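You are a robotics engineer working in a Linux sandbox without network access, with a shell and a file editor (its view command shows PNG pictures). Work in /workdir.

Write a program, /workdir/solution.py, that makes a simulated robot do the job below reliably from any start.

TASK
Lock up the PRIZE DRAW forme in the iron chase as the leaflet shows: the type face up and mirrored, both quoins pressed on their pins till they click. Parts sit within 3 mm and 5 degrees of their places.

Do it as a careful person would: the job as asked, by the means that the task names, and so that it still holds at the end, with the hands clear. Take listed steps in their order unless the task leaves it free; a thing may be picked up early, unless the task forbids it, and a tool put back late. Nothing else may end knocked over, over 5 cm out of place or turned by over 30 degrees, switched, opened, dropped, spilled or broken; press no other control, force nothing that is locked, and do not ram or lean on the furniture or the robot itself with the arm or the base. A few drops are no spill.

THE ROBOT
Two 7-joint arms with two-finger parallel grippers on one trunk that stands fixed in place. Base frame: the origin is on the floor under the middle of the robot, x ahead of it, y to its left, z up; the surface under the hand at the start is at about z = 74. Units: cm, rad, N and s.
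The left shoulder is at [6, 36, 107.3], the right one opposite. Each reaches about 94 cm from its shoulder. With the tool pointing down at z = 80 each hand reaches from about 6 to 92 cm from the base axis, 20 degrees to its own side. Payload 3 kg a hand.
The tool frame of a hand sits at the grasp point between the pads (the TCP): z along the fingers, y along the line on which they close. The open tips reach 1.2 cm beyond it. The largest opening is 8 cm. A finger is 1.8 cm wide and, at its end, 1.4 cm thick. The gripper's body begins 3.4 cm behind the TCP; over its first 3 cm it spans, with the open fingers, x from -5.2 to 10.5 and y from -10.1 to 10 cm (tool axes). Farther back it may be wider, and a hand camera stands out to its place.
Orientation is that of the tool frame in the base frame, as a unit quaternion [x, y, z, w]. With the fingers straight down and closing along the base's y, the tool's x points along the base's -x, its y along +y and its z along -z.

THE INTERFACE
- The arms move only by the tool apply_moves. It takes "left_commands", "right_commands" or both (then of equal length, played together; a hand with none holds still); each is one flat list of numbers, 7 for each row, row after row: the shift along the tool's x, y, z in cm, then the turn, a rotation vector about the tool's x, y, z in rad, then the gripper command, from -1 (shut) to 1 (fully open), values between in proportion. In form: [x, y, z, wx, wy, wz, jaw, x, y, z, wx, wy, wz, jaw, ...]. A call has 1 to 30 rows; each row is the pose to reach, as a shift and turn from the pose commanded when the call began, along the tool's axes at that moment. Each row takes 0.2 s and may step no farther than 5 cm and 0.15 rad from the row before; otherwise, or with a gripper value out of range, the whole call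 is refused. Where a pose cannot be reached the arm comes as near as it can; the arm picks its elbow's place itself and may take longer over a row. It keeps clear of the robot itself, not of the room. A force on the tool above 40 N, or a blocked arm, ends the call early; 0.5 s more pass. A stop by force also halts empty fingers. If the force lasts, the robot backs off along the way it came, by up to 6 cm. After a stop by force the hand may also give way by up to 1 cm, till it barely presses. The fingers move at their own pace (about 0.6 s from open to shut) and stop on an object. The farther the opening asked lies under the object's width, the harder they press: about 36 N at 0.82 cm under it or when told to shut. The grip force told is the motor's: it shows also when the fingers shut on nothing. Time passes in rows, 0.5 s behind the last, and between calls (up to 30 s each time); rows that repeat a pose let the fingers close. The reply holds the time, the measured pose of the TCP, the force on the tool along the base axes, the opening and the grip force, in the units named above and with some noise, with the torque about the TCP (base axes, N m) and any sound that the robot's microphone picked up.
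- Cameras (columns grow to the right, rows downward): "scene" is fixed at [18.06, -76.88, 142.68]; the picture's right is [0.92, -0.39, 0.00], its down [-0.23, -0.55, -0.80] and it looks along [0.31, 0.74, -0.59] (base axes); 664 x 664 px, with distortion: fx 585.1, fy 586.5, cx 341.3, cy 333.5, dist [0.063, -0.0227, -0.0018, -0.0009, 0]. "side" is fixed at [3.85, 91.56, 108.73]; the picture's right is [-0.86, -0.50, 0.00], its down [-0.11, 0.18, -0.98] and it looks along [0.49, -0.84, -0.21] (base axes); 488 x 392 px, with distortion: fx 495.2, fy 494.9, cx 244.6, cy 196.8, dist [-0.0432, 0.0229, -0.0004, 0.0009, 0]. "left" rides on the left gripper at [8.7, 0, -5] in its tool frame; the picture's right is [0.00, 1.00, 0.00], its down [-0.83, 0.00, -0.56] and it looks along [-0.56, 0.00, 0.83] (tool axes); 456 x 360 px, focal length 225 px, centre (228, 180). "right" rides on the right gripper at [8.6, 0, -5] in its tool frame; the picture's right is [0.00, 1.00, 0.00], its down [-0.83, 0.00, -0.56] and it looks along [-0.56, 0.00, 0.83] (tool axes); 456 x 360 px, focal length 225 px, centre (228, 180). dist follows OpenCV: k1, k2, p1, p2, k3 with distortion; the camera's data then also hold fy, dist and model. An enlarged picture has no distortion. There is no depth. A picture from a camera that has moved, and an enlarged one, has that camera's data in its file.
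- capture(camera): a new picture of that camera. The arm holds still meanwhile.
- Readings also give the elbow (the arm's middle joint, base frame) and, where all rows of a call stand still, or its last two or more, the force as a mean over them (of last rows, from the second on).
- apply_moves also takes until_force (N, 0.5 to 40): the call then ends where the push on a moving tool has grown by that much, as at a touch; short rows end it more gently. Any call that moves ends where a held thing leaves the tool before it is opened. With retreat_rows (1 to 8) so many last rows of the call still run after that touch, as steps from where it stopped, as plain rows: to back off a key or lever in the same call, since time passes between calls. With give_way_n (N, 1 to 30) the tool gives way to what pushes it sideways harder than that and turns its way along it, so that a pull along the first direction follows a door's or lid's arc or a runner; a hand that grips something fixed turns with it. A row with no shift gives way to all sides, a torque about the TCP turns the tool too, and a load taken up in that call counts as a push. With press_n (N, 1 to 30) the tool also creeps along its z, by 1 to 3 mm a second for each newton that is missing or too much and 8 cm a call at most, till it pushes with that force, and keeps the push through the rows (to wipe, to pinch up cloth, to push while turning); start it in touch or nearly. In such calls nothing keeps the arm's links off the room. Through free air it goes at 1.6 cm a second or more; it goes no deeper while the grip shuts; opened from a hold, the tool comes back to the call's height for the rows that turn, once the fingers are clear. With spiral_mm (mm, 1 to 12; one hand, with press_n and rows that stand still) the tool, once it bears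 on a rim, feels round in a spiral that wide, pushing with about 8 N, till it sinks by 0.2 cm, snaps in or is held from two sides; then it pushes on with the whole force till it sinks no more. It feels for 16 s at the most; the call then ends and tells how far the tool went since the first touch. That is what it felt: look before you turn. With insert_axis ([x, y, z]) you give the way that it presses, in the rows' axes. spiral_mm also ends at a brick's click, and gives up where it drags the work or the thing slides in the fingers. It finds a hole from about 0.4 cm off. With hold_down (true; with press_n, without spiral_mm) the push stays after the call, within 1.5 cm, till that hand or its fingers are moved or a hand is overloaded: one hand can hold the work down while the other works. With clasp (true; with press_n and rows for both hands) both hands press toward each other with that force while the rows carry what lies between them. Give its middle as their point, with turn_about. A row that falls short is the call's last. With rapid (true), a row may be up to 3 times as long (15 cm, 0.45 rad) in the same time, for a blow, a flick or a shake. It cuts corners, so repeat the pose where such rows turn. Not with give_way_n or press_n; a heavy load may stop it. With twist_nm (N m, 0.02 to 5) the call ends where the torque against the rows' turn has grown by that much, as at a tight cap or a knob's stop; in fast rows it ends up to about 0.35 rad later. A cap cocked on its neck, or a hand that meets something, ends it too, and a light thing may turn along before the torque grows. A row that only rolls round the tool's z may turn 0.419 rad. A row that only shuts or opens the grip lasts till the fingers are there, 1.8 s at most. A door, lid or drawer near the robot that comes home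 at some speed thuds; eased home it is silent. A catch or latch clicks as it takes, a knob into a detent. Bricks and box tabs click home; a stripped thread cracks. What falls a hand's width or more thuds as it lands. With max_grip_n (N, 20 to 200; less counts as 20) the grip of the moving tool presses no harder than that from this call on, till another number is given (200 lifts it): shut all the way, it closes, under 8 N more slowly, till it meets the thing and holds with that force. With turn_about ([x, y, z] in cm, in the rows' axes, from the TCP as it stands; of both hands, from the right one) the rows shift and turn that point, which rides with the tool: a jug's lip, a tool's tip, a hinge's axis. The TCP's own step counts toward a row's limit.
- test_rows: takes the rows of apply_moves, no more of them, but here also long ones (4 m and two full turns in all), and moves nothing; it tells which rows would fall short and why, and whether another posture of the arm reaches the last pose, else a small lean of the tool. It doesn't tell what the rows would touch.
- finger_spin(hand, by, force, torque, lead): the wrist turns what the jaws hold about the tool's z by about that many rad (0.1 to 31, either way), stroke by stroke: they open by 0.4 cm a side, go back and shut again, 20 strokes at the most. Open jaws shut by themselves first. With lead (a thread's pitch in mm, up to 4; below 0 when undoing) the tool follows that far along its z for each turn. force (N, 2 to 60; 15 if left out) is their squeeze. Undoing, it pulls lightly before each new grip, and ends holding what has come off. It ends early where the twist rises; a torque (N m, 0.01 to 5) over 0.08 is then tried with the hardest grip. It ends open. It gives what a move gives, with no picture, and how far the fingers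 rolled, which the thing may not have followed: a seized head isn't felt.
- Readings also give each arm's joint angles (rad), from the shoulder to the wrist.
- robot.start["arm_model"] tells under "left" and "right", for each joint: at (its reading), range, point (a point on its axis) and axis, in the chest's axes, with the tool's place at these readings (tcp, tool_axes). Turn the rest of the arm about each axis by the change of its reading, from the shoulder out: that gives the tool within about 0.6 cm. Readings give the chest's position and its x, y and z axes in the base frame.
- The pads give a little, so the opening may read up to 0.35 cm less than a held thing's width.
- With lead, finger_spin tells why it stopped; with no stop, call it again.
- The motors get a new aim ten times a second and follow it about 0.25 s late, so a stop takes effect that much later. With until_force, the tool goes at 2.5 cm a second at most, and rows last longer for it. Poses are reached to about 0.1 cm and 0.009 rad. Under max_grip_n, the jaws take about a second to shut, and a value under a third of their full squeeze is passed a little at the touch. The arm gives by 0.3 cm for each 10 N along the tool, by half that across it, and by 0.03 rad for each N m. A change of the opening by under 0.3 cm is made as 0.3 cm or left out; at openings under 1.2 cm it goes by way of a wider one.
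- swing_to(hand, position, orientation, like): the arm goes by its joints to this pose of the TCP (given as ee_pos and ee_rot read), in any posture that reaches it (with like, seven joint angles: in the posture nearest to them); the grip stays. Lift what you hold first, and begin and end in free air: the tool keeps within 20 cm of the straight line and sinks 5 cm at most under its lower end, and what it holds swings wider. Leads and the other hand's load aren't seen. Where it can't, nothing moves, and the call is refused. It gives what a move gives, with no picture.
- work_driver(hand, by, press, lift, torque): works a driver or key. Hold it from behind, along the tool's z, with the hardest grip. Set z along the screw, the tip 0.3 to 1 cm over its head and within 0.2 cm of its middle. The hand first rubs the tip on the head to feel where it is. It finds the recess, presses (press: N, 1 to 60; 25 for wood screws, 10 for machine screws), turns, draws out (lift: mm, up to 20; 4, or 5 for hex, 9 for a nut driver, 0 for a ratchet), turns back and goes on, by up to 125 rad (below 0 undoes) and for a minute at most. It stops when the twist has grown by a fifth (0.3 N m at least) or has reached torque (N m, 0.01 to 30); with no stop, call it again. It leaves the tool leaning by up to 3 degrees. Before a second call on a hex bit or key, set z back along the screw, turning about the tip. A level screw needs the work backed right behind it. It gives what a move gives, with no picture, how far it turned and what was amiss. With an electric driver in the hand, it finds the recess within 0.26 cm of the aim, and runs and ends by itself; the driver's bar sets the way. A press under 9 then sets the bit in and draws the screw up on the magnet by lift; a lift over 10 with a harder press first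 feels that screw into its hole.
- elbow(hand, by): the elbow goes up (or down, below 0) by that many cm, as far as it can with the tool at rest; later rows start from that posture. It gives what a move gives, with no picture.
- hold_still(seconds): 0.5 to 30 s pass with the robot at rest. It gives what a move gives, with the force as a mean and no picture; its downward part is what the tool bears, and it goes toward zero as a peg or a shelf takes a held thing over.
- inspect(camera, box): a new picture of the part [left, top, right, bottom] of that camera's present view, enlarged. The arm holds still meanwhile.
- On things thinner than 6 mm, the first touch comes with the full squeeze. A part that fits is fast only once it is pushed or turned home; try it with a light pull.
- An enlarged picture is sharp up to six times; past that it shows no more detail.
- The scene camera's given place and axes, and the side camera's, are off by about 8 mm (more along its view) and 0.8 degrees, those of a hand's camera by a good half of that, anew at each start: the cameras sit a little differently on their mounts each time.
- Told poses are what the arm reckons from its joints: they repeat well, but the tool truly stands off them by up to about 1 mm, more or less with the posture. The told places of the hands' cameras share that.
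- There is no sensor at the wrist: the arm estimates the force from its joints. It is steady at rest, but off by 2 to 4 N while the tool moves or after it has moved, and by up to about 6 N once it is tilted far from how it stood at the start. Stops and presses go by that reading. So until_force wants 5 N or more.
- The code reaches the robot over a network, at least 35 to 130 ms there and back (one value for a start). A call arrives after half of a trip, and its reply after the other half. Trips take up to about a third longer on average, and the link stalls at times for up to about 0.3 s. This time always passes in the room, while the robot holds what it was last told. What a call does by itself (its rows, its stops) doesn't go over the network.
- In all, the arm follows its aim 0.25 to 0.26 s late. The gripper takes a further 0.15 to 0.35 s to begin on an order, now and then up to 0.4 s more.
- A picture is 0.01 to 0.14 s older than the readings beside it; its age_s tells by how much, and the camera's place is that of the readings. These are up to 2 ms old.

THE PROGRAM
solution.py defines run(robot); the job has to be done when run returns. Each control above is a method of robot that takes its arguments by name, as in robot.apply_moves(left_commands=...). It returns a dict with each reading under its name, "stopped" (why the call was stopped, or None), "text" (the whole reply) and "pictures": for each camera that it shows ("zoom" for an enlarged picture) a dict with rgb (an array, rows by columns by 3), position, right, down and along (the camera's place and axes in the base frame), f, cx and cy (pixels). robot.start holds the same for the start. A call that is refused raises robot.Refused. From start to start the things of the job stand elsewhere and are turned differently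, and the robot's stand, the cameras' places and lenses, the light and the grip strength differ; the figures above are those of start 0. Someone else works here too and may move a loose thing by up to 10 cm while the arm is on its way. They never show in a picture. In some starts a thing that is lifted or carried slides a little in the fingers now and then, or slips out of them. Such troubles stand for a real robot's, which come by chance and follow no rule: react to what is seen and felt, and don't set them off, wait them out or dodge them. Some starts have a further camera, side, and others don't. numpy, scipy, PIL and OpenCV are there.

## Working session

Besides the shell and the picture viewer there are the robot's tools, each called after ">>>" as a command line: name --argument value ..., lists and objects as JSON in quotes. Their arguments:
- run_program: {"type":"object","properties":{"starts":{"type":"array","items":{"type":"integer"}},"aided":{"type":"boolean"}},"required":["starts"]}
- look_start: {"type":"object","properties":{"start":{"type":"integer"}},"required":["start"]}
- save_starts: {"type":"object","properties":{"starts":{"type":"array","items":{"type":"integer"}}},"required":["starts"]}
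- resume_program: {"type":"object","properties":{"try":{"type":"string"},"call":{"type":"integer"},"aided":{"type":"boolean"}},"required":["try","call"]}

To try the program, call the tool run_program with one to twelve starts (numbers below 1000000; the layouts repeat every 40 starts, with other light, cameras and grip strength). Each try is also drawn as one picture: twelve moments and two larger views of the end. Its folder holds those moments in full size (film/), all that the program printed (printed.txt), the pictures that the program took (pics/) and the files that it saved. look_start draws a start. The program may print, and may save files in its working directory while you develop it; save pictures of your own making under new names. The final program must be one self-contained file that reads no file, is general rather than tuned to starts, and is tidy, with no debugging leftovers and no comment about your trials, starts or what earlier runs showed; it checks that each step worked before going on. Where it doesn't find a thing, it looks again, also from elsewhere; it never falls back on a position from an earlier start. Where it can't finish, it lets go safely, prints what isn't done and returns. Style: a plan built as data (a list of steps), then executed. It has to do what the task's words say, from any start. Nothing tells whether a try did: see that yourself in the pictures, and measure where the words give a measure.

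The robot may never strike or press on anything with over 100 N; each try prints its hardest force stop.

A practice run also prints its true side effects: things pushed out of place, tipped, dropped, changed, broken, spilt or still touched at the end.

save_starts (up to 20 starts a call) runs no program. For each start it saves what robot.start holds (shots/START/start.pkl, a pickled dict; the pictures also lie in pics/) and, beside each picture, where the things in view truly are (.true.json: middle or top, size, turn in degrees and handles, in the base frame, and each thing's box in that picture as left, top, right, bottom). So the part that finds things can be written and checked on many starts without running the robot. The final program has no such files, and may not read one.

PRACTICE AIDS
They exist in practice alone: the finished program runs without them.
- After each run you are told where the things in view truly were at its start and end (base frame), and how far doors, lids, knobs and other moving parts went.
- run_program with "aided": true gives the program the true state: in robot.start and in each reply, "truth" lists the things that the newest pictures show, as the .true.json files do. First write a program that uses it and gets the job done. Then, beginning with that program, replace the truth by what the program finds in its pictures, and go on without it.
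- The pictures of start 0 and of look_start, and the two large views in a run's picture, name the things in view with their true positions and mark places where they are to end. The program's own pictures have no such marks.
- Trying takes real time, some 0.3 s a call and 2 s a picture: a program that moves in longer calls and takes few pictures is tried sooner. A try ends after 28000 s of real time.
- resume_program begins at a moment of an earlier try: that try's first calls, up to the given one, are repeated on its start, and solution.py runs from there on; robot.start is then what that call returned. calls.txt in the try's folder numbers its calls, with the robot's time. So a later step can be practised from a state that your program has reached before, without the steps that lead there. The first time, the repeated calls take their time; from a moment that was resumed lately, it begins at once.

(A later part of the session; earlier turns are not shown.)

```bash
cd /workdir && sed -n 900,1400p solution.py
```

```text
        """Add the part that these close views show at the place, whatever its kind and whichever way up."""
        found, places = [], [(place, view) for view in views]
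        for kinds in (self.missing(), self.unset()):
            for ups in (FACE_UP, LEANING, ON_ITS_SIDE, PROPPED):
                if all(part.credit < CERTAIN for part in found):
                    found += [part for kind in kinds for part in self.guesses(kind, views, places, ups)]
        part = max(found, key=lambda part: part.credit + 0.08 * (part.kind in self.missing()), default=None)
        is_plain = part is not None and part.score > SURE + 0.1 * (part.shape.is_bar - (part.kind in self.missing()))
        if is_plain:
            self.admit(part)
        return is_plain

    def taken(self):
        return [self.stand()] + [part.box for part in self.loose + self.forme]

    def has_room_for(self, part):
        return not any(map(part.clashes, near(self.taken(), where(part.pose), part.shape.radius)))

    def unset(self):
        return STOCK - Counter(part.kind for part in self.forme)

    def missing(self):
        return self.unset() - Counter(part.kind for part in self.loose)

    def places(self):
        """A grid over the stone and round it, at the height of a part's middle; a part may lie on the forme, too."""
        grid = carry(self.stone, [(x, y, 0.7) for x in range(-53, 46, GRID) for y in range(-18, 28, GRID)])
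        for part in self.forme:
            grid[:, 2] = np.maximum(grid[:, 2], part.box.grown([0.3, 0.3, 1.0]).top(grid))
        return grid

    def inward(self, point):
        """The step, a little upward, that brings a point well in from the table's front edge."""
        return max(0.0, -carry(inverse(self.stone), point)[1] - 11) * (self.stone[:3, 1] + 0.3 * Z)


def near(boxes, point, reach):
    return [box for box in boxes if box.distance(point) < reach]


def height_over(points, boxes):
    """How far the points could sink together before one of them meets a box's top."""
    return min([(points[:, 2] - box.top(points)).min() for box in boxes], default=np.inf)


def sunk(pose, by, eye):
    """The pose lowered along the line of sight, so that it stays where it is in the picture."""
    ray = where(pose) - eye
    return shift(ray * by / -ray[2]) @ pose


def best_views(views, point):
    return sorted(views, key=lambda view: -view.merit(point))[:4]


# ---------------------------------------------------------------- the hands

class Setback(Exception):
    """A move or a check did not turn out as planned."""


DOWN = turn(PI * Y)
WIDE_OPEN, FINGER_WIDTH, FINGER_THICKNESS, PAD_GIVE = 8.0, 1.8, 1.38, 0.055
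TIP, WRIST = 1.2, -20.7  # along the tool's z
UPPER_ARM, FOREARM = 32.7, 39.3
BODY_POINTS = np.vstack([carry(box.pose, skin(box.half, step)) for step, box in (
    (1.0, block(np.eye(4), (-2.1, -10.2, -3.4), (2.1, 10.2, -6.5))),
    (1.6, block(np.eye(4), (-3.1, -10.3, -6.5), (3.1, 10.3, -10.0))),
    (1.2, block(np.eye(4), (-5.2, -1.9, -3.9), (-2.7, 1.9, -8.0))),
    (1.2, block(np.eye(4), (6.7, -1.4, -3.3), (10.7, 1.4, -7.2))),
    (4.0, block(np.eye(4), (-8.0, -8.0, -10.0), (8.0, 8.0, -28.0))))])


@functools.cache
def finger_points(opening):
    return np.vstack([carry(box.pose, skin(box.half, 0.47)) for box in finger_solids(np.eye(4), opening)])


def clearance(points, boxes):
    return min([box.distance(points).min() for box in boxes], default=np.inf)


def width_in(grip, shape):
    return 2 * shape.half[np.argmax(abs(grip[1, :3]))]


def pointing(place, yaw, lean=0 * X):
    """The pose of a tool that points down, turned by a yaw and then leaned by a level rotation vector."""
    return shift(place) @ turn(lean) @ turn(yaw * Z) @ DOWN


class Hand:
    """One arm with its gripper and camera. 'aim' is the pose last commanded, 'pose' the one last measured."""

    def __init__(self, robot, name):
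        self.robot, self.name = robot, name
        self.side = 1 if name == 'left' else -1
        self.clicks, self.is_stuck = 0, False
        self.read(robot.start)
        self.aim, self.jaws = self.pose, WIDE_OPEN
        model, self.lens = robot.start['arm_model'][name], robot.start['pictures'][name]
        self.first_pose, self.first_joints = self.pose, self.joints
        self.pivots = robot.start['chest position'] + np.array(model['point']) @ robot.start['chest axes']
        self.axes, self.shoulder = np.array(model['axis']) @ robot.start['chest axes'], self.pivots[1]
        self.roll_middle, self.roll_play = self.side * np.mean(model['range'][6]), np.ptp(model['range'][6]) / 2
        self.camera = inverse(self.pose) @ camera_pose(self.lens)
        self.mount, self.tint = np.eye(4), None
        self.load = self.grip = None
        self.rest = pointing(self.shoulder + [36, 12 * self.side, 0], -0.8 * self.side)
        self.aside = shift(13 * X) @ self.rest  # there the upper arm stands upright and can turn in place

    def read(self, reply):
        self.reply = reply
        self.pose = shift(reply[self.name + '_ee_pos'])
        self.pose[:3, :3] = Rotation.from_quat(reply[self.name + '_ee_rot']).as_matrix()
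        self.opening, self.joints = reply[self.name + '_width'], np.array(reply[self.name + '_joint angles'])
        self.clicks += any(sound in str(reply.get('heard')) for sound in ('snap', 'click'))

    def strain(self, pose):
        """0 where the arm reaches the pose with ease, 1 near the end of its reach or of its wrist's range.

        A loaded hand may go a little farther, so that what was planned stays possible if the part sits a bit off.
        """
        shoulder = carry(inverse(pose), self.shoulder) - WRIST * Z
        stretch = math.hypot(shoulder[2], length(shoulder[:2]) - 8.8)
        elbow = 0.55 * shoulder + pose[2, :3] * math.sqrt(max(0.0, 36 ** 2 - (stretch / 2) ** 2))
        roll = abs(wrap(heading(elbow) - self.roll_middle))
        forearm = math.acos(min(1.0, (stretch + (FOREARM ** 2 - UPPER_ARM ** 2) / stretch) / (2 * FOREARM)))
        bend = math.acos(-shoulder[2] / stretch) - forearm
        strain = max((stretch - 63) / 7, (30 - stretch) / 7, (roll - self.roll_play + 0.55) / 0.3,
                     0.75 * ramp(bend, 0.25, -0.25))
        return strain * (0.88 if self.load else 1.0)

    def course(self, start, end, pace=4.5):
        """The poses of the rows from one pose to another, turning the way round that the wrist allows."""
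        ends = []
        for pose in (start, end):
            lean = unit(np.cross(-Z, pose[:3, 2])) * math.acos(min(1.0, -pose[2, 2]))
            middle = heading(where(pose) - self.shoulder) + self.roll_middle
            ends.append(np.r_[where(pose), middle + wrap(heading(-(turn(-lean) @ pose)[:3, 0]) - middle), lean])
        change = ends[1] - ends[0]
        rows = math.ceil(max(length(change[:3]) / pace, length(change[3:]) / min(0.125, pace / 6), 0.1))
        return [pointing(row[:3], row[3], row[4:]) for row in np.linspace(*ends, rows + 1)[1:]]

    def move(self, *goals, pace=4.5, opening=None, pause=0, **options):
        """Go through the goals. Tells whether a touch ended the move."""
        self.jaws = self.jaws if opening is None else min(opening, WIDE_OPEN)
        poses = [pose for start, end in zip((self.aim, *goals), goals) for pose in self.course(start, end, pace)]
        poses += poses[-1:] * pause
        for rows in np.array_split(np.array(poses), math.ceil(len(poses) / 22)):
            steps = [np.r_[where(step), turn_between(np.eye(4), step), self.jaws / 4 - 1]
                     for step in inverse(self.aim) @ rows]
            lag = where(self.aim) - where(self.pose)
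            self.read(self.robot.apply_moves(**{self.name + '_commands': np.round(steps, 5).ravel().tolist()},
                                             **options))
            stopped = self.reply['stopped'] or ''
            if 'as was asked' in stopped:
                self.aim = nearest_on([self.aim, *rows], where(self.pose))
                return True
            if stopped or 'out of reach' in self.reply['text']:
                self.aim, self.is_stuck = self.pose, not stopped
                raise Setback(stopped or 'a pose was out of reach')
            self.aim = moved_to(rows[-1], where(self.pose) + lag) if 'press_n' in options else rows[-1]
        return False

    def creep(self, *goals, pace=0.5):
        """Go slowly and stop at a touch. Gives how far short of the last goal that was."""
        self.move(*goals, pace=pace, until_force=8)
        return length(where(goals[-1]) - where(self.aim))

    def descend(self, *goals, pace=0.5):
        """Creep from rest in free air. Touches leave the commanded pose in some doubt; here the readings amend it."""
        self.aim = between(self.aim, self.pose, 0.5)
        return self.creep(*goals, pace=pace)

    def set_jaws(self, opening):
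        self.move(self.aim, opening=opening)

    def shuts_on(self, width):
        """Shut the jaws. Tells whether they met a thing of that width; if not, they open again."""
        before = self.jaws
        self.set_jaws(0)
        if -0.4 < self.opening - width < 0.25:
            return True
        self.set_jaws(before)
        return False

    def hold(self, part, grip):
        """Note what the shut jaws hold. The width between them tells which way round a bar is."""
        shape = part.shape
        rolls = [grip @ turn(k * PI / 2 * (shape.half == shape.half.max())) for k in range(1 + shape.is_bar)]
        self.grip = min(rolls, key=lambda roll: abs(width_in(roll, shape) - PAD_GIVE - self.opening))
        self.load, part.is_gauged = part, shape.is_bar

    def raise_elbow(self):
        """The elbow wanders sideways as the hand goes about; left so, it would wind the shoulder up to a stop."""
        arm = unit(carry(self.pose, WRIST * Z) - self.shoulder)
        hinge = unit(np.cross(arm, self.reply[self.name + '_elbow'] - self.shoulder))
        if hinge @ unit(np.cross(arm, Z)) < math.cos(0.4):
            with contextlib.suppress(self.robot.Refused):
                self.read(self.robot.elbow(hand=self.name, by=20))

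    @property
    def is_parked(self):
        return length(where(self.aim) - where(self.rest)) < 1

    @property
    def is_wound_up(self):
        return self.is_stuck or abs(self.joints[2]) > (2.2 if self.load else 1.5)

    @property
    def aloft(self):
        """The pose after a lift from the shoulder alone, which needs no play in the other joints."""
        arm = where(self.aim) - self.shoulder
        return turned(self.aim, max(0.0, math.asin(-unit(arm)[2]) - 0.1) * unit(np.cross(arm, Z)), self.shoulder)

    def pose_at(self, joints):
        pose = self.first_pose
        for angle, axis, pivot in reversed(list(zip(joints - self.first_joints, self.axes, self.pivots))):
            pose = turned(pose, angle * axis, pivot)
        return pose

    def right_wrist(self):
        """A wrist that has turned over comes right again when the tool circles the forearm the way back."""
        *arm, twist, _, roll = self.joints
        if abs(twist) > PI / 2:
            self.move(*[self.pose_at([*arm, twist - by, 0.7, np.clip(roll + by, -3.0, 1.5)])
                        for by in np.linspace(0.1, 1, 10) * twist])

    def swing_aside(self):
        """Swing back to the posture of the start. This needs free air all round."""
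        self.raise_elbow()
        self.read(self.robot.swing_to(hand=self.name, position=where(self.aside).tolist(),
                                      orientation=Rotation.from_matrix(self.aside[:3, :3]).as_quat().tolist(),
                                      like=self.first_joints.tolist()))
        self.aim, self.is_stuck = self.pose if self.reply['stopped'] else self.aside, False

    def points(self, pose):
        """Points all over the hand and what it holds."""
        load = [carry(self.grip, self.load.shape.skin)] if self.load else []
        return carry(pose, np.vstack([BODY_POINTS, finger_points(round(self.jaws, 1)), *load]))

    def view(self, point=None, span=None):
        """A picture that reaches at least 'span' to all sides of the point, or the camera's whole field."""
        size = np.array(self.lens['rgb'].shape[1::-1])
        middle, half = size / 2, size / 2
        if point is not None:
            local = carry(inverse(self.pose @ self.camera @ self.mount), point)
            half = half * np.clip(span * length(local) / local[2] ** 2 * self.lens['f'] / half[1], 1 / 6, 1)
            middle = np.clip(local[:2] / local[2] * self.lens['f'] + middle, half, size - half)
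        box = np.rint(np.r_[middle - half, middle + half]).astype(int).tolist()
        picture = self.robot.inspect(camera=self.name, box=box)['pictures']['zoom']
        return View(picture, camera_pose(picture) @ inverse(self.camera), self.opening, self.mount, self.tint)


def nearest_on(poses, point):
    """The pose on the line through the poses that is nearest to the point."""
    found = []
    for start, end in zip(poses, poses[1:]):
        way = where(end) - where(start)
        share = np.clip((point - where(start)) @ way / (way @ way + 1e-9), 0, 1)
        found.append(between(start, end, share))
    return min(found, key=lambda pose: length(where(pose) - point))


# ---------------------------------------------------------------- getting about and looking

TABLE_HEIGHT = 74.0
GAZE = 0.45  # the angle between the tool's z and a line of sight that passes well clear of the fingers


class Surveyor:
    """Moves the hands about over the bench and keeps what is known of it up to date."""

    def __init__(self, robot):
        self.robot = robot
        self.hands = [Hand(robot, 'right'), Hand(robot, 'left')]
        self.hand = None
        self.bench = Bench()
        self.barren = []

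    def use(self, hand):
        """Give the bench to this hand; the other one waits at its own side."""
        if not self.other(hand).is_parked:
            self.park(self.other(hand))
        self.hand = hand
        return hand

    def other(self, hand):
        return self.hands[hand is self.hands[0]]

    def park(self, hand):
        self.travel(hand, hand.rest)

    def travel(self, hand, goal, opening=None):
        if hand.is_wound_up:
            self.unwind(hand)
        hand.raise_elbow()
        hand.move(*self.route(hand, goal), opening=opening)

    def unwind(self, hand):
        """Take an arm whose joints are running out of range as far up and aside as it goes, and untwist it there."""
        with contextlib.suppress(Setback):
            hand.raise_elbow()
            if hand.is_stuck:
                hand.move(*self.route(hand, hand.aloft))
                if self.other(hand).is_parked:
                    hand.right_wrist()
        with contextlib.suppress(Setback):
            hand.move(*self.route(hand, hand.aside))
        with contextlib.suppress(self.robot.Refused):
            hand.swing_aside()

    def route(self, hand, goal):
        """The stops on the lowest way to the goal that keeps the hand and its load clear."""
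        other = self.other(hand)
        solids = self.bench.solids() + ([Box(other.pose @ other.grip, other.load.shape.half)] if other.load else [])
        margin = min(1.6, *[clearance(hand.points(pose), solids) - 0.1 for pose in (hand.aim, goal)])
        for up, back in ((0, 0), (3, 0), (7, 0), (4, 7), (12, 6), (8, 15), (20, 12)):
            height = max(hand.aim[2, 3], goal[2, 3], min(hand.aim[2, 3], goal[2, 3]) + up)
            stops = [moved_to(pose, [pose[0, 3] - back, pose[1, 3], height]) for pose in (hand.aim, goal) if up]
            route = [hand.aim, *stops, goal]
            poses = [pose for start, end in zip(route, route[1:]) for pose in hand.course(start, end, 2.0)]
            if all(clearance(hand.points(pose), solids) > margin for pose in poses):
                return route[1:]
        raise Setback('no clear way for the hand')

    def look(self, point, span, distance=22.0, lean=0.1, yaws=None, hands=None):
        """A view of the point's surroundings from this distance, so far off the vertical; None if out of reach."""
        solids, stances = self.bench.solids(), []
        for hand in hands or self.hands:
            for yaw in np.arange(16) * PI / 8 if yaws is None else yaws:
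                pose = shift(point) @ turn(yaw * Z) @ turn((GAZE - lean) * Y) @ DOWN
                pose = pose @ shift(-where(hand.camera) - distance * turn(-GAZE * Y)[:3, 2])
                if hand.strain(pose) < 1 and clearance(hand.points(pose), solids) > 2.5:
                    cost = len(hand.course(hand.aim, pose)) + 12 * hand.strain(pose) + 60 * (hand is not self.hand)
                    stances.append((cost, hand, pose))
        for _, hand, pose in sorted(stances, key=FIRST)[:3]:
            with contextlib.suppress(Setback):
                self.travel(self.use(hand), pose, WIDE_OPEN)
                return hand.view(point, span)
        return self.look(point, span, distance, lean + 0.2, None, hands) if yaws is None and lean < 0.8 else None

    def look_round(self, point, span, distance, lean, sides, hand):
        """Views of the point from several sides, one after the other."""
        first = heading(-self.hand.aim[:3, 0])
        for yaws in np.linspace(0, 2 * PI, 5 * sides, endpoint=False).reshape(sides, 5):
            view = self.look(point, span, distance, lean, first + yaws[:3] - yaws[1] + yaws[0], [hand])
            if view:
                yield view

    def find_chase(self):
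        turns = [turn(Z * (angle - PI / 2)) for angle in np.arange(-0.5, 0.51, 0.035)]
        for x, y in ((57, 6), (67, 6), (55, -10), (50, 20)):
            centre = np.array([x, y, TABLE_HEIGHT + STONE_THICKNESS + FLOOR_THICKNESS])
            if view := self.look(centre, 40, 40, 0.2):
                score, self.bench.chase = find(CHASE, [view], centre, turns, 16, (1, 1, 1, 1e-4, 1e-4, 0.3))
                if score > LIKELY:
                    return
        raise Setback('the chase is nowhere to be seen')

    def calibrate(self, hand):
        """Find how the hand's camera sits, and its colour cast."""
        inward = (hand.shoulder - where(self.bench.chase)) * [1, 1, 0]
        nearer = max(0.0, length(inward) - 68)
        point, rounds = where(self.bench.chase) + nearer * unit(inward), []
        for distance, lean in ((24, 0.3), (28, 0.15), (22, 0.45)):
            pairs = [(hand.view(where(hand.pose), 4.0), view)
                     for view in self.look_round(point, 14 + nearer, distance, lean, 5, hand)]
            if len(pairs) > 2:
                score, mount, chase = find_mount(*map(list, zip(*pairs)), self.bench.chase)
                floor = carry(chase, 0.6 * skin(INNER + 0.01, 3))
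                colours = np.vstack([view.sample(view.project(floor)[None])[0] for _, view in pairs])
                rounds += [(score, mount, chase, np.median(tones(colours), 0)[1:])] if score > LIKELY else []
                if score > CERTAIN:
                    break
        if not rounds:
            raise Setback(f'the {hand.name} camera gives no steady view of the chase')
        _, hand.mount, self.bench.chase, hand.tint = max(rounds, key=FIRST)

    def survey(self, frame):
        """Close and wide views of the whole stone, beginning at the side of the hand that is out."""
        close, wide = [], []
        for number, x in enumerate(np.array([-38, -19, 0, 19, 38]) * self.hand.side - 2):
            for y in (-8, 12)[::(-1) ** number]:
                view = self.look(carry(frame, [x, y, 1]), 14, 33, 0.0, hands=[self.hands[int(x < 0)]])
                if view:
                    close.append(view)
                    wide += [self.hand.view()] if y > 0 else []
        return close, wide

    def take_stock(self):
        """Find the chase, the stone, the leaflet and the parts."""
        bench = self.bench
        self.use(self.hands[1])
        self.find_chase()
        for hand in self.hands[::-1]:
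            self.calibrate(self.use(hand))
        close, wide = self.survey(bench.chase)
        turns = [turned(bench.chase, angle * Z) for angle in np.arange(-0.42, 0.43, 0.035)]
        on_stone, bench.stone = find(STONE, wide, where(bench.chase) - FLOOR_THICKNESS * Z, turns, 10, FLAT)
        on_paper, bench.leaflet = find(LEAFLET, wide, carry(bench.stone, [0, 22, -STONE_THICKNESS]),
                                       turns @ turn(LEAFLET_SLOPE * X), 18, FLAT)
        if min(on_stone, on_paper) < LIKELY / 2:
            raise Setback('the stone or the leaflet is nowhere to be seen')
        self.identify(close + wide, bench.places())

    def examine(self, point, span):
        """Find out from close by what lies at the point."""
        hand = min(self.hands, key=lambda hand: length(hand.shoulder - point) + 8 * hand.is_parked)
        views = list(self.look_round(point, span, 14 + span, 0.7, 4, self.use(hand)))
        if len(views) < 3:
            views += filter(None, [self.look(point, span, hands=[hand])])
        if not self.bench.recognise(views, point):
            self.barren.append(point)

    def identify(self, views, places, least=0.1, enough=SURE):
        """Account for the missing parts near these places. What does not score enough is examined from close by."""
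        def promise(part):
            return part.credit / (1 + sum(length(where(part.pose) - point) < 2.5 for point in self.barren))

        bench, examined = self.bench, []
        for part in sorted(bench.discover(views, places, enough), key=promise, reverse=True):
            point = where(part.pose)
            if part.kind in bench.missing() and bench.has_room_for(part) and part.score > least:
                if len(examined) < 8 and all(length(point - other) > 2.5 for other in examined):
                    examined.append(point)
                    self.examine(point, part.shape.radius + 2.5)

    def hunt(self, point):
        """Look for what is missing: round the point where it was seen last, then all over the bench."""
        bench = self.bench
        view = point is not None and self.look(np.r_[point[:2], bench.stone[2, 3] + 1], 15, 30, 0.0)
        if view:
            views = [view, self.hand.view()]
            for part in [part for part in bench.loose if length((where(part.pose) - point)[:2]) < 15]:
                if not bench.is_there(part, views):
                    bench.loose.remove(part)
            self.identify(views, [place for place in bench.places() if length((place - point)[:2]) < 15], 0.22, 1)
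        if bench.missing():
            self.identify(sum(self.survey(bench.stone), []), bench.places())


# ---------------------------------------------------------------- the plan

@dataclass(eq=False)
class Step:
    """A part and the place of its middle in the chase. A quoin has a thrust: the way in which it locks the forme."""
    kind: str
    place: np.ndarray
    thrust: np.ndarray = None

    @property
    def on_pin(self):
        return self.thrust is not None

    @property
    def spans_chase(self):
        return SHAPES[self.kind].half[0] > INNER[0] - 1


def line(left, head, *kinds):
    """Steps that set the parts side by side from a left edge on, with their upper edges at 'head'."""
    for kind in kinds:
        half = SHAPES[kind].half
        yield Step(kind, np.array([left, head, 0]) + half * [1, -1, 1])
        left += 2 * half[0]


def quoin(kind, pin, thrust):
    return Step(kind, pin + QUOIN_HEIGHT / 2 * Z, thrust)


TYPE_LEFT = -INNER[0] + 2 * SHAPES['short bar'].half[0]
TYPE_HEAD = INNER[1] - 2 * SHAPES['long bar'].half[1]
MEASURE, LEADING, _ = 2 * SHAPES['reglet'].half

# Left and right are as seen from the foot of the chase, so the lines read from right to left.
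PLAN = [
    *line(-INNER[0], INNER[1], 'long bar'),
    *line(-INNER[0], TYPE_HEAD, 'short bar'),
    *line(TYPE_LEFT, TYPE_HEAD, 'star', *reversed('PRIZE')),
    *line(TYPE_LEFT, TYPE_HEAD - BODY, 'reglet'),
    *line(TYPE_LEFT, TYPE_HEAD - BODY - LEADING, 'quad', *reversed('DRAW')),
    *line(TYPE_LEFT + MEASURE, TYPE_HEAD, 'short bar'),
    *line(-INNER[0], TYPE_HEAD - 2 * BODY - LEADING, 'long bar'),
    quoin('long quoin', FOOT_PIN, thrust=Y),
    quoin('short quoin', SIDE_PIN, thrust=-X),
]


# ---------------------------------------------------------------- choosing how to take, set down and push

HOVER, LIFT = 6.0, 4.2  # how far the empty hand stops short of a part, and how high a part is carried
RELEASE = 0.4  # how much wider than a part the jaws open to let go
LEAD = 0.35  # a part comes down this far from its neighbours and is then slid up to them
FLOAT = 0.18  # the least height at which a part is let go
OVERSHOOT = 0.16
PACK = Y - X  # all is packed toward the head and the left
```

```bash
cd /workdir && sed -n 1400,1760p solution.py
```

```text
def cheapest(options, work_out):
    """Options are (least cost, arguments); work_out gives (further cost, result) or None. Gives the best of those."""
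    best = None
    for cost, *arguments in sorted(options, key=FIRST):
        if best and cost >= best[0]:
            break
        found = work_out(*arguments)
        if found and (not best or cost + found[0] < best[0]):
            best = cost + found[0], found[1]
    return best


def lean_of(tool):
    return math.acos(np.clip(-tool[2, 2], -1, 1))


def manner(hand, grip):
    """The same for grips that differ only a little."""
    return hand, lie(grip), *np.rint(where(grip))


def lie(pose):
    """The same for poses that are turned nearly alike."""
    return tuple(np.rint(pose[:3, :3]).flat)


def sole_height(pose, shape):
    return carry(pose, CORNERS * shape.half)[:, 2].min()


def room_among(solids, tool, opening):
    """The fingers' distance from the solids; below zero also where the hand's body comes too near."""
    room = clearance(carry(tool, finger_points(round(opening, 1))), near(solids, where(tool), opening / 2 + 4))
    return room if room < 0.1 or clearance(carry(tool, BODY_POINTS), solids) > 0.4 else -1.0


@functools.cache
def grips(shape, *up):
    """(cost, the part's pose in the tool's frame) for the ways to take a shape from the side 'up'."""
    found, up = [], np.array(up)
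    for closing in np.vstack([np.eye(3), -np.eye(3)]):
        if closing @ up or abs(closing) @ shape.half > 3:
            continue
        frame, along = np.eye(4), np.cross(up, closing)
        frame[:3, :3] = np.c_[along, closing, -up]
        reach, top = abs(along) @ shape.half, abs(up) @ shape.half
        offsets = {reach - 0.45, max(0.0, reach - 0.95), *(np.arange(5) * reach / 5 * (reach > 3))}
        offsets |= {-offset for offset in offsets}
        pitches = (0, -0.2, 0.2, -0.38, 0.38, 0.6, 0.75)
        for offset, depth, pitch in itertools.product(offsets, (1.2, 0.95, 0.7), pitches):
            tool = shift(offset * along + (top - depth) * up) @ frame @ turn(pitch * Y) @ shift(-TIP * Z)
            rest = reach - abs(offset)
            cost = abs(offset) / reach + 0.5 * (rest < 0.9) + 2 * (rest > 7.5) + 6 * (1.3 - depth) ** 2
            found.append((cost, inverse(tool)))
    return found


class Landing:
    """The ways to bring a part down at its place in the chase, or short of it where it can be pushed there."""

    def __init__(self, planner, part, step):
        self.planner, self.part, self.step, self.chase = planner, part, step, planner.bench.chase
        self.solids = near(planner.bench.solids(part), carry(self.chase, step.place), part.shape.radius + 5)
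        self.lead, self.shorts, self.known = 0 * X, [(0.0, 0 * X)], {}
        self.leeway = 0.06 * any(hand.load for hand in planner.hands)  # a part never sits just as it was meant to
        if not step.on_pin:
            self.lead, gaps = -LEAD * PACK, (0, 0.55, 1.0, 1.6, 1.8, 2.1)
            self.shorts = list(filter(None, [self.rate(x * X - y * Y) for x in gaps for y in gaps]))

    def rate(self, short):
        """(cost, short) if the part has room so far short of its place; at best a finger has room behind it."""
        step = self.step
        body = step.place + short + self.lead * [not step.spans_chase, 1, 1] + FLOAT * Z + self.part.shape.skin
        behind = body + (FINGER_WIDTH + 0.05 - LEAD) * np.sign(short) + PIN_HEIGHT * Z
        if clearance(carry(self.chase, body), self.solids) < (-0.05 if step.spans_chase else 0.12):
            return None
        is_cramped = clearance(carry(self.chase, behind), self.solids) < -0.05
        return 0.5 * (abs(short) + (short != 0)).sum() + 4 * is_cramped, short

    def __call__(self, hand, grip):
        """(cost, the tool's poses) for the part held like this, or None."""
        options, width = [], width_in(grip, self.part.shape)
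        for hold in (twin @ inverse(grip) for twin in self.part.shape.twins):
            tool = self.chase @ shift(self.step.place) @ hold
            if lean_of(tool) < 0.7 and hand.strain(tool) < 1 and not (self.step.on_pin and width > QUOIN_WIDTH):
                detour = length(turn_between(hand.aim, tool)) if hand.load else 0.0
                cost = 4 * lean_of(tool) + 2 * hand.strain(tool) + 0.25 * detour
                options += [(cost + toll, hold, width, short) for toll, short in self.shorts]
        return cheapest(options, self.recall)

    def recall(self, hold, width, short):
        key = (*hold.round(3).flat, *short)
            self.known[key] = self.course(hold, width, short)

    def course(self, hold, width, short):
        """The part goes as deep as the fingers allow, and drops the rest of the way when it is let go."""
        step, place, drop = self.step, self.step.place + short, FLOAT
        pad = np.array([-0.1, -0.1, 0.15] if step.on_pin else [0.17, 0.17, 0.15]) - self.leeway * (X + Y)
        for at, opening in ((place + self.lead, width), (place, width + RELEASE)):
            tool = self.chase @ shift(at) @ hold
            under = [box.grown(pad) for box in near(self.solids, where(tool), opening / 2 + 4)]
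            drop = max(drop, -height_over(carry(tool, finger_points(round(opening, 1))), under))
        entry = shift(place + self.lead + drop * Z)
        end = shift(place - self.lead / LEAD * OVERSHOOT * (short == 0) + drop * Z)
        if drop > (PIN_HEIGHT - 0.25 if step.on_pin else 1.05) + self.leeway:
            return None
        if self.planner.room(self.chase @ shift(place + drop * Z) @ hold, width, self.part) <= 0.1 - self.leeway:
            return None
        poses = [entry, end]
        if step.on_pin:
            poses = self.wedging(drop)
        elif step.spans_chase:
            poses = self.dipping(entry, end, hold, drop)
        return (4 * drop ** 2, [self.chase @ pose @ hold for pose in poses]) if poses else None

    def dipping(self, entry, end, hold, drop):
        """A bar as long as the chase: its left end dips in first and finds the wall."""
        reach, low, end = self.part.shape.half[0], min(drop, 0.45), shift(-0.07 * X) @ end
        rest, tilt = (drop - low) / (reach + hold[0, 3]), (WALL_HEIGHT + 0.45 - low) / (2 * reach)
        return rest < tilt and [shift((low - drop) * Z) @ turned(pose, -angle * Y, where(pose) - reach * X)
                                for pose, angle in ((entry, tilt), (end, tilt), (end, rest))]

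    def wedging(self, drop):
        """A quoin: tilted, its lowest edge enters the narrow slot and drives the forme tight; upright, it sinks."""
        place, thrust = self.step.place, self.step.thrust
        edge = place * [1, 1, 0] + QUOIN_WIDTH / 2 * thrust
        stations = (-0.3, 1.3, 0.22), (0.22, 1.3, 0.22), (0.22, 1.15, 0), (0, 1.0, 0), (0, drop, 0)
        return [shift(ahead * thrust + height * Z) @ turned(shift(place), tilt * np.cross(Z, thrust), edge)
                for ahead, height, tilt in stations]


@dataclass(eq=False)
class Grasp:
    hand: Hand
    part: Part
    grip: np.ndarray
    tool: np.ndarray
    opening: float


class Planner:
    """Works out moves that keep the fingers and the hand's body clear of all that is on the bench.

    What has been tried in the present step costs more the next time, so that no failure is repeated for ever.
    """

    def __init__(self, bench, hands):
        self.bench, self.hands = bench, hands
        self.tried = Counter()

    def room(self, tool, opening, but=None):
        return room_among(near(self.bench.solids(but), where(tool), 24), tool, opening)

    def approach(self, hand, part, grip):
        """(cost, grasp). The tool may stand a little askew to the part: the jaws then draw the part square."""
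        def work_out(play, skew):
            tool, opening = tip @ turn(skew * X) @ shift(-TIP / 2 * Z), width_in(grip, part.shape) + play
            if room_among(solids, tool, opening) > 0.13 + 0.08 * play and hand.strain(tool) < 1:
                return 0, Grasp(hand, part, grip, tool, opening)
            return None

        tip = part.pose @ inverse(grip) @ shift(TIP / 2 * Z)
        solids = near(self.bench.solids(), where(tip), 24)
        return cheapest([(1 / play - 1 / 1.7 + 5 * abs(skew), play, skew)
                         for play in (1.7, 1.1, 0.7, 0.45) for skew in (0, -0.26, 0.26, -0.42, 0.42)], work_out)

    def grasp(self, part, purpose):
        """(cost, grasp) for the best grasp that serves the purpose, which gives (cost, way) for a hand and a grip."""
        def work_out(hand, grip):
            taken = self.approach(hand, part, grip)
            served = taken and purpose(hand, grip)
            return served and (taken[0] + served[0], taken[1])

        options = []
        for cost, grip in grips(part.shape, *np.rint(upper_axis(part.pose) @ part.pose[:3, :3])):
            tool = part.pose @ inverse(grip)
            options += [(cost + 2 * lean_of(tool) + 2 * hand.strain(tool) + self.tried[manner(hand, grip)], hand, grip)
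                        for hand in self.hands if lean_of(tool) < 1.1 and hand.strain(tool) < 2]
        return cheapest(options, work_out)

    def grasps(self, part, step):
        """(cost, grasp) or None for each way to the chase: straight, by a spot on the stone, or turned over first."""
        landing = Landing(self, part, step)
        yield self.grasp(part, landing) if part.is_face_up else None
        if part.shape.is_bar and not part.is_face_up:
            yield None
            yield self.grasp(part, functools.partial(self.handover, landing))
        else:
            yield self.grasp(part, functools.partial(self.laying, part, self.stages(part, step)))
        is_face_down = part.pose[2, 2] < -0.7 and not part.is_face_up
        attitudes = [turn(PI / 2 * axis) for axis in (X, -X, Y, -Y)] if is_face_down else [levelled(part.pose)]
        for attitude in sorted(attitudes, key=lambda attitude: -sole_height(attitude, part.shape)):
            spots = self.spots(part, moved_to(attitude, 0 * X))[:120]
            yield self.grasp(part, functools.partial(self.laying, part, spots))

    def spots(self, part, attitude):
        """Free and level places on the stone where the part could lie that way up; the roomy and near ones first."""
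        stone, slab, solids, found = self.bench.stone, self.bench.slab(), self.bench.solids(part), []
        corners = CORNERS * (part.shape.half + 0.6)
        for x, y in itertools.product(range(-33, 34, 3), range(-12, 13, 3)):
            place = carry(stone, [x, y, 0])
            around = near(solids, place, part.shape.radius + 9)
            floor = -height_over(place[None], around)
            if floor > FLOOR_THICKNESS + 0.2 or length((place - where(part.pose))[:2]) < 2:
                continue
            things = [box for box in around if box.top(where(box.pose)) > place[2] + floor + 0.2]
            for yaw in np.arange(8) * PI / 4:
                pose = shift(place + (floor - sole_height(attitude, part.shape)) * Z) @ turn(yaw * Z) @ attitude
                room = clearance(carry(pose, part.shape.skin), things)
                if room > 1.2 and np.isfinite(slab.top(carry(pose, corners))).all():
                    way = length(place - where(part.pose)) + abs(x)
                    found.append((12 / min(room, 9) + 0.03 * way + 2 * self.tried[lie(pose)], pose))
        return [pose for _, pose in sorted(found, key=FIRST)]

    def stages(self, part, step):
        """The spots from which a hand could take the part into the chase."""
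        def work_out(hand, grip):
            landed = landing(hand, grip)
            return landed and (landed[0], (hand, inverse(grip), width_in(grip, part.shape) + 1.7))

        landing = Landing(self, part, step)
        onward = [found[1] for hand in self.hands
                  if (found := cheapest([(cost, hand, grip) for cost, grip in grips(part.shape, *Z)], work_out))]
        good = (pose for pose in self.spots(part, np.eye(4))
                if any(hand.strain(pose @ hold) < 0.7 and self.room(pose @ hold, opening, part) > 0.3
                       for hand, hold, opening in onward))
        return list(itertools.islice(good, 120))

    def laying(self, part, spots, hand, grip):
        """(cost, the tool's pose) to let the part go over one of the spots. It may tip over the last bit by itself."""
        def work_out(twin, short):
            rest = moved_to(spots[0], 0 * X)
            held = turned(rest @ twin, short * unit(np.cross((rest @ twin @ inverse(grip))[:3, 2], -Z)))
            floor = sole_height(rest, part.shape)
            tool = shift((floor - sole_height(held, part.shape) + FLOAT) * Z) @ held @ inverse(grip)
            if carry(tool, BODY_POINTS)[:, 2].min() > floor + 0.45 and carry(tool, fingers)[:, 2].min() > floor + 0.25:
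                for pose in spots @ inverse(rest) @ tool:
                    if hand.strain(pose) < 0.8 and self.room(pose, opening, part) > 0.2:
                        return 0, pose
            return None

        opening = width_in(grip, part.shape) + 3 * RELEASE
        fingers = finger_points(round(opening, 1))
        leans = [(lean_of(spot @ twin @ inverse(grip)), twin) for spot in spots[:1] for twin in part.shape.twins]
        return cheapest([(2 * lean + 5 * short, twin, short) for lean, twin in leans
                         for short in (0, 0.2, 0.35, 0.45, 0.55) if 0 <= lean - short < 0.9], work_out)

    def handover(self, landing, giver, grip):
        """(cost, (the giver's pose, the taker's grip)) to pass a bar to the other hand, which takes its other sides.

        The bar lies from left to right before the chest; one hand leans forward by 45 degrees and the other back.
        """
        taker, shape = self.hands[giver is self.hands[0]], landing.part.shape
        middle = (giver.shoulder + taker.shoulder) / 2 * [1, 1, 0] + [44, 5 * giver.side, self.bench.stone[2, 3] + 16]
        tools = [pointing(middle, -giver.side * PI / 2, lean * Y) for lean in (-PI / 4, PI / 4)]

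        def work_out(tool, hold):
            landed = landing(taker, hold)
            return landed[0] if landed else 8, (tool, hold)

        options = []
        for cost, hold in grips(shape, *Z) + grips(shape, *-Z) if abs(grip[1, 2]) > 0.9 else ():
            facing = grip @ inverse(hold)
            if facing[0, 0] < -0.99 and facing[0, 3] < -9:
                options += [(cost + 2 * strain, tool, hold) for tool in tools if lean_of(tool @ facing) < 1
                            and (strain := max(giver.strain(tool), taker.strain(tool @ facing))) < 1]
        return cheapest(options, work_out)

    def effort(self, hand, tool):
        return 2 * hand.strain(tool) + 0.02 * len(hand.course(hand.aim, tool)) + hand.is_parked

    def push(self, part, step, way):
        """(hand, opening, start, end) to push the part up to its neighbours in this direction of the chase."""
        chase, half, across = self.bench.chase, part.shape.half, abs(np.cross(Z, way))
        face = (step.place - way * half) * [1, 1, 0]
        outline, breadth = carry(inverse(chase), part.skin) - face, across @ half
        lags = [(outline[outline @ across * side > 0.5 * breadth] @ -way).max(initial=0) for side in (-1, 1)]
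        hindmost = 0.6 * (lags[1] - lags[0]) / max(0.4, *lags)

        def work_out(hand, opening, tool, behind):
            start, end = (chase @ shift(by * way) @ tool for by in (-behind, OVERSHOOT))
            room = min(self.room(start, opening), 0.1 + self.room(chase @ shift(-0.3 * way) @ tool, opening, part))
            return (0.3 / min(room, 0.35) - 0.85, (hand, opening, start, end)) if room > 0.12 else None

        options = []
        for quarter, opening, side, height, gap in itertools.product(
                range(4), (0, 3.2), (0, -0.5, 0.5, -1.7, 1.7, -4, 4, -8, 8), (0.4, 1.05, 1.5), (0.4, 0.25, 0.15)):
            tool = pointing(0 * X, quarter * PI / 2)
            is_flat = abs(tool[:3, 1] @ way) > 0.5
            astray = abs(side / breadth - hindmost)
            if abs(side) < 0.7 * breadth and astray < 0.6 and height < 2 * half[2] - 0.5 and (is_flat or not opening):
                reach = opening / 2 + FINGER_THICKNESS if is_flat else FINGER_WIDTH / 2
                tool = moved_to(tool, face + side * across - reach * way + (height + TIP) * Z)
                behind = gap + (outline[abs(outline @ across - side) < 1.7] @ -way).max(initial=0)
                options += [(4 * astray + 0.3 * (height + opening) + self.effort(hand, chase @ tool),
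                             hand, opening, tool, behind) for hand in self.hands if hand.strain(chase @ tool) < 1]
        found = cheapest(options, work_out)
        return found and found[1]

    def touch(self, part, stroke=0 * X):
        """(hand, pose) that puts the shut fingers on top of the part, with room to go on by the stroke."""
        def work_out(hand, tool):
            room = min(self.room(shift(share * stroke) @ tool, 0, part) for share in (0, 0.5, 1))
            return (0, (hand, tool)) if room > 0.1 else None

        options = []
        ahead, yaw = unit(stroke), heading(part.pose[:3, np.argmax(part.shape.half)])
        for back, aside, quarter, pitch in itertools.product((0, 0.5, 1.0), (0, 0.5, -0.5), range(4), (0, 0.35, -0.35)):
            point = where(part.pose) - back * ahead + aside * np.cross(Z, ahead)
            tool = pointing(point, yaw + quarter * PI / 2) @ turn(pitch * Y)
            tool = shift(-height_over(carry(tool, finger_points(0)), [part.box, self.bench.table()]) * Z) @ tool
            cost = 2 * back + 5 * abs(aside) + 5 * abs(pitch)
            options += [(cost + self.effort(hand, tool), hand, tool) for hand in self.hands
                        if max(hand.strain(tool), hand.strain(shift(stroke) @ tool)) < 1]
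        found = cheapest(options, work_out)
        return found and found[1]

    def way_out(self, part):
        """The stroke over the bench that gives a hemmed-in part the most room."""
        floor = sole_height(part.pose, part.shape)
        waist = part.skin[part.skin[:, 2] > floor + 0.3]
        things = [box for box in self.bench.solids(part) if box.top(where(box.pose)) > floor + 0.3]

        def gain(stroke):
            rooms = [min(3.0, clearance(waist + share * stroke, things)) for share in (0.3, 0.6, 1)]
            place = where(part.pose) + stroke
            too_far = max(0.0, min(length((place - hand.shoulder)[:2]) for hand in self.hands) - 76)
            return sum(rooms) - too_far - 0.05 * length(place - where(self.bench.chase))

        strokes = [size * bearing(angle) for angle in np.arange(16) * PI / 8 for size in (0.3, 0.6, 1, 1.7, 2.6)]
        table = self.bench.table().grown([-0.6, -0.6, 0])
        return max((stroke for stroke in strokes if np.isfinite(table.top(where(part.pose) + stroke))), key=gain)


# ---------------------------------------------------------------- doing the job

TRIES = 40  # moves and looks that one step may take
SLACK = 0.45  # the most that the quoins can take up


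class Compositor(Surveyor):
    """Carries out the steps. After every move it looks again and chooses the next from what it sees."""

    def __init__(self, robot):
        super().__init__(robot)
        self.planner = Planner(self.bench, self.hands)
        self.done, self.counts = {}, defaultdict(Counter)
        self.last_seen = None

    def lose(self, part, why):
        if part in self.bench.loose:
            self.bench.loose.remove(part)
        self.last_seen = where(part.pose)
        raise Setback(f'the {part.kind} {why}')

    def confirm(self, hand, part):
        """From just over the part, make sure of what it is and how it lies."""
        before, earlier = part.pose, part.views
```

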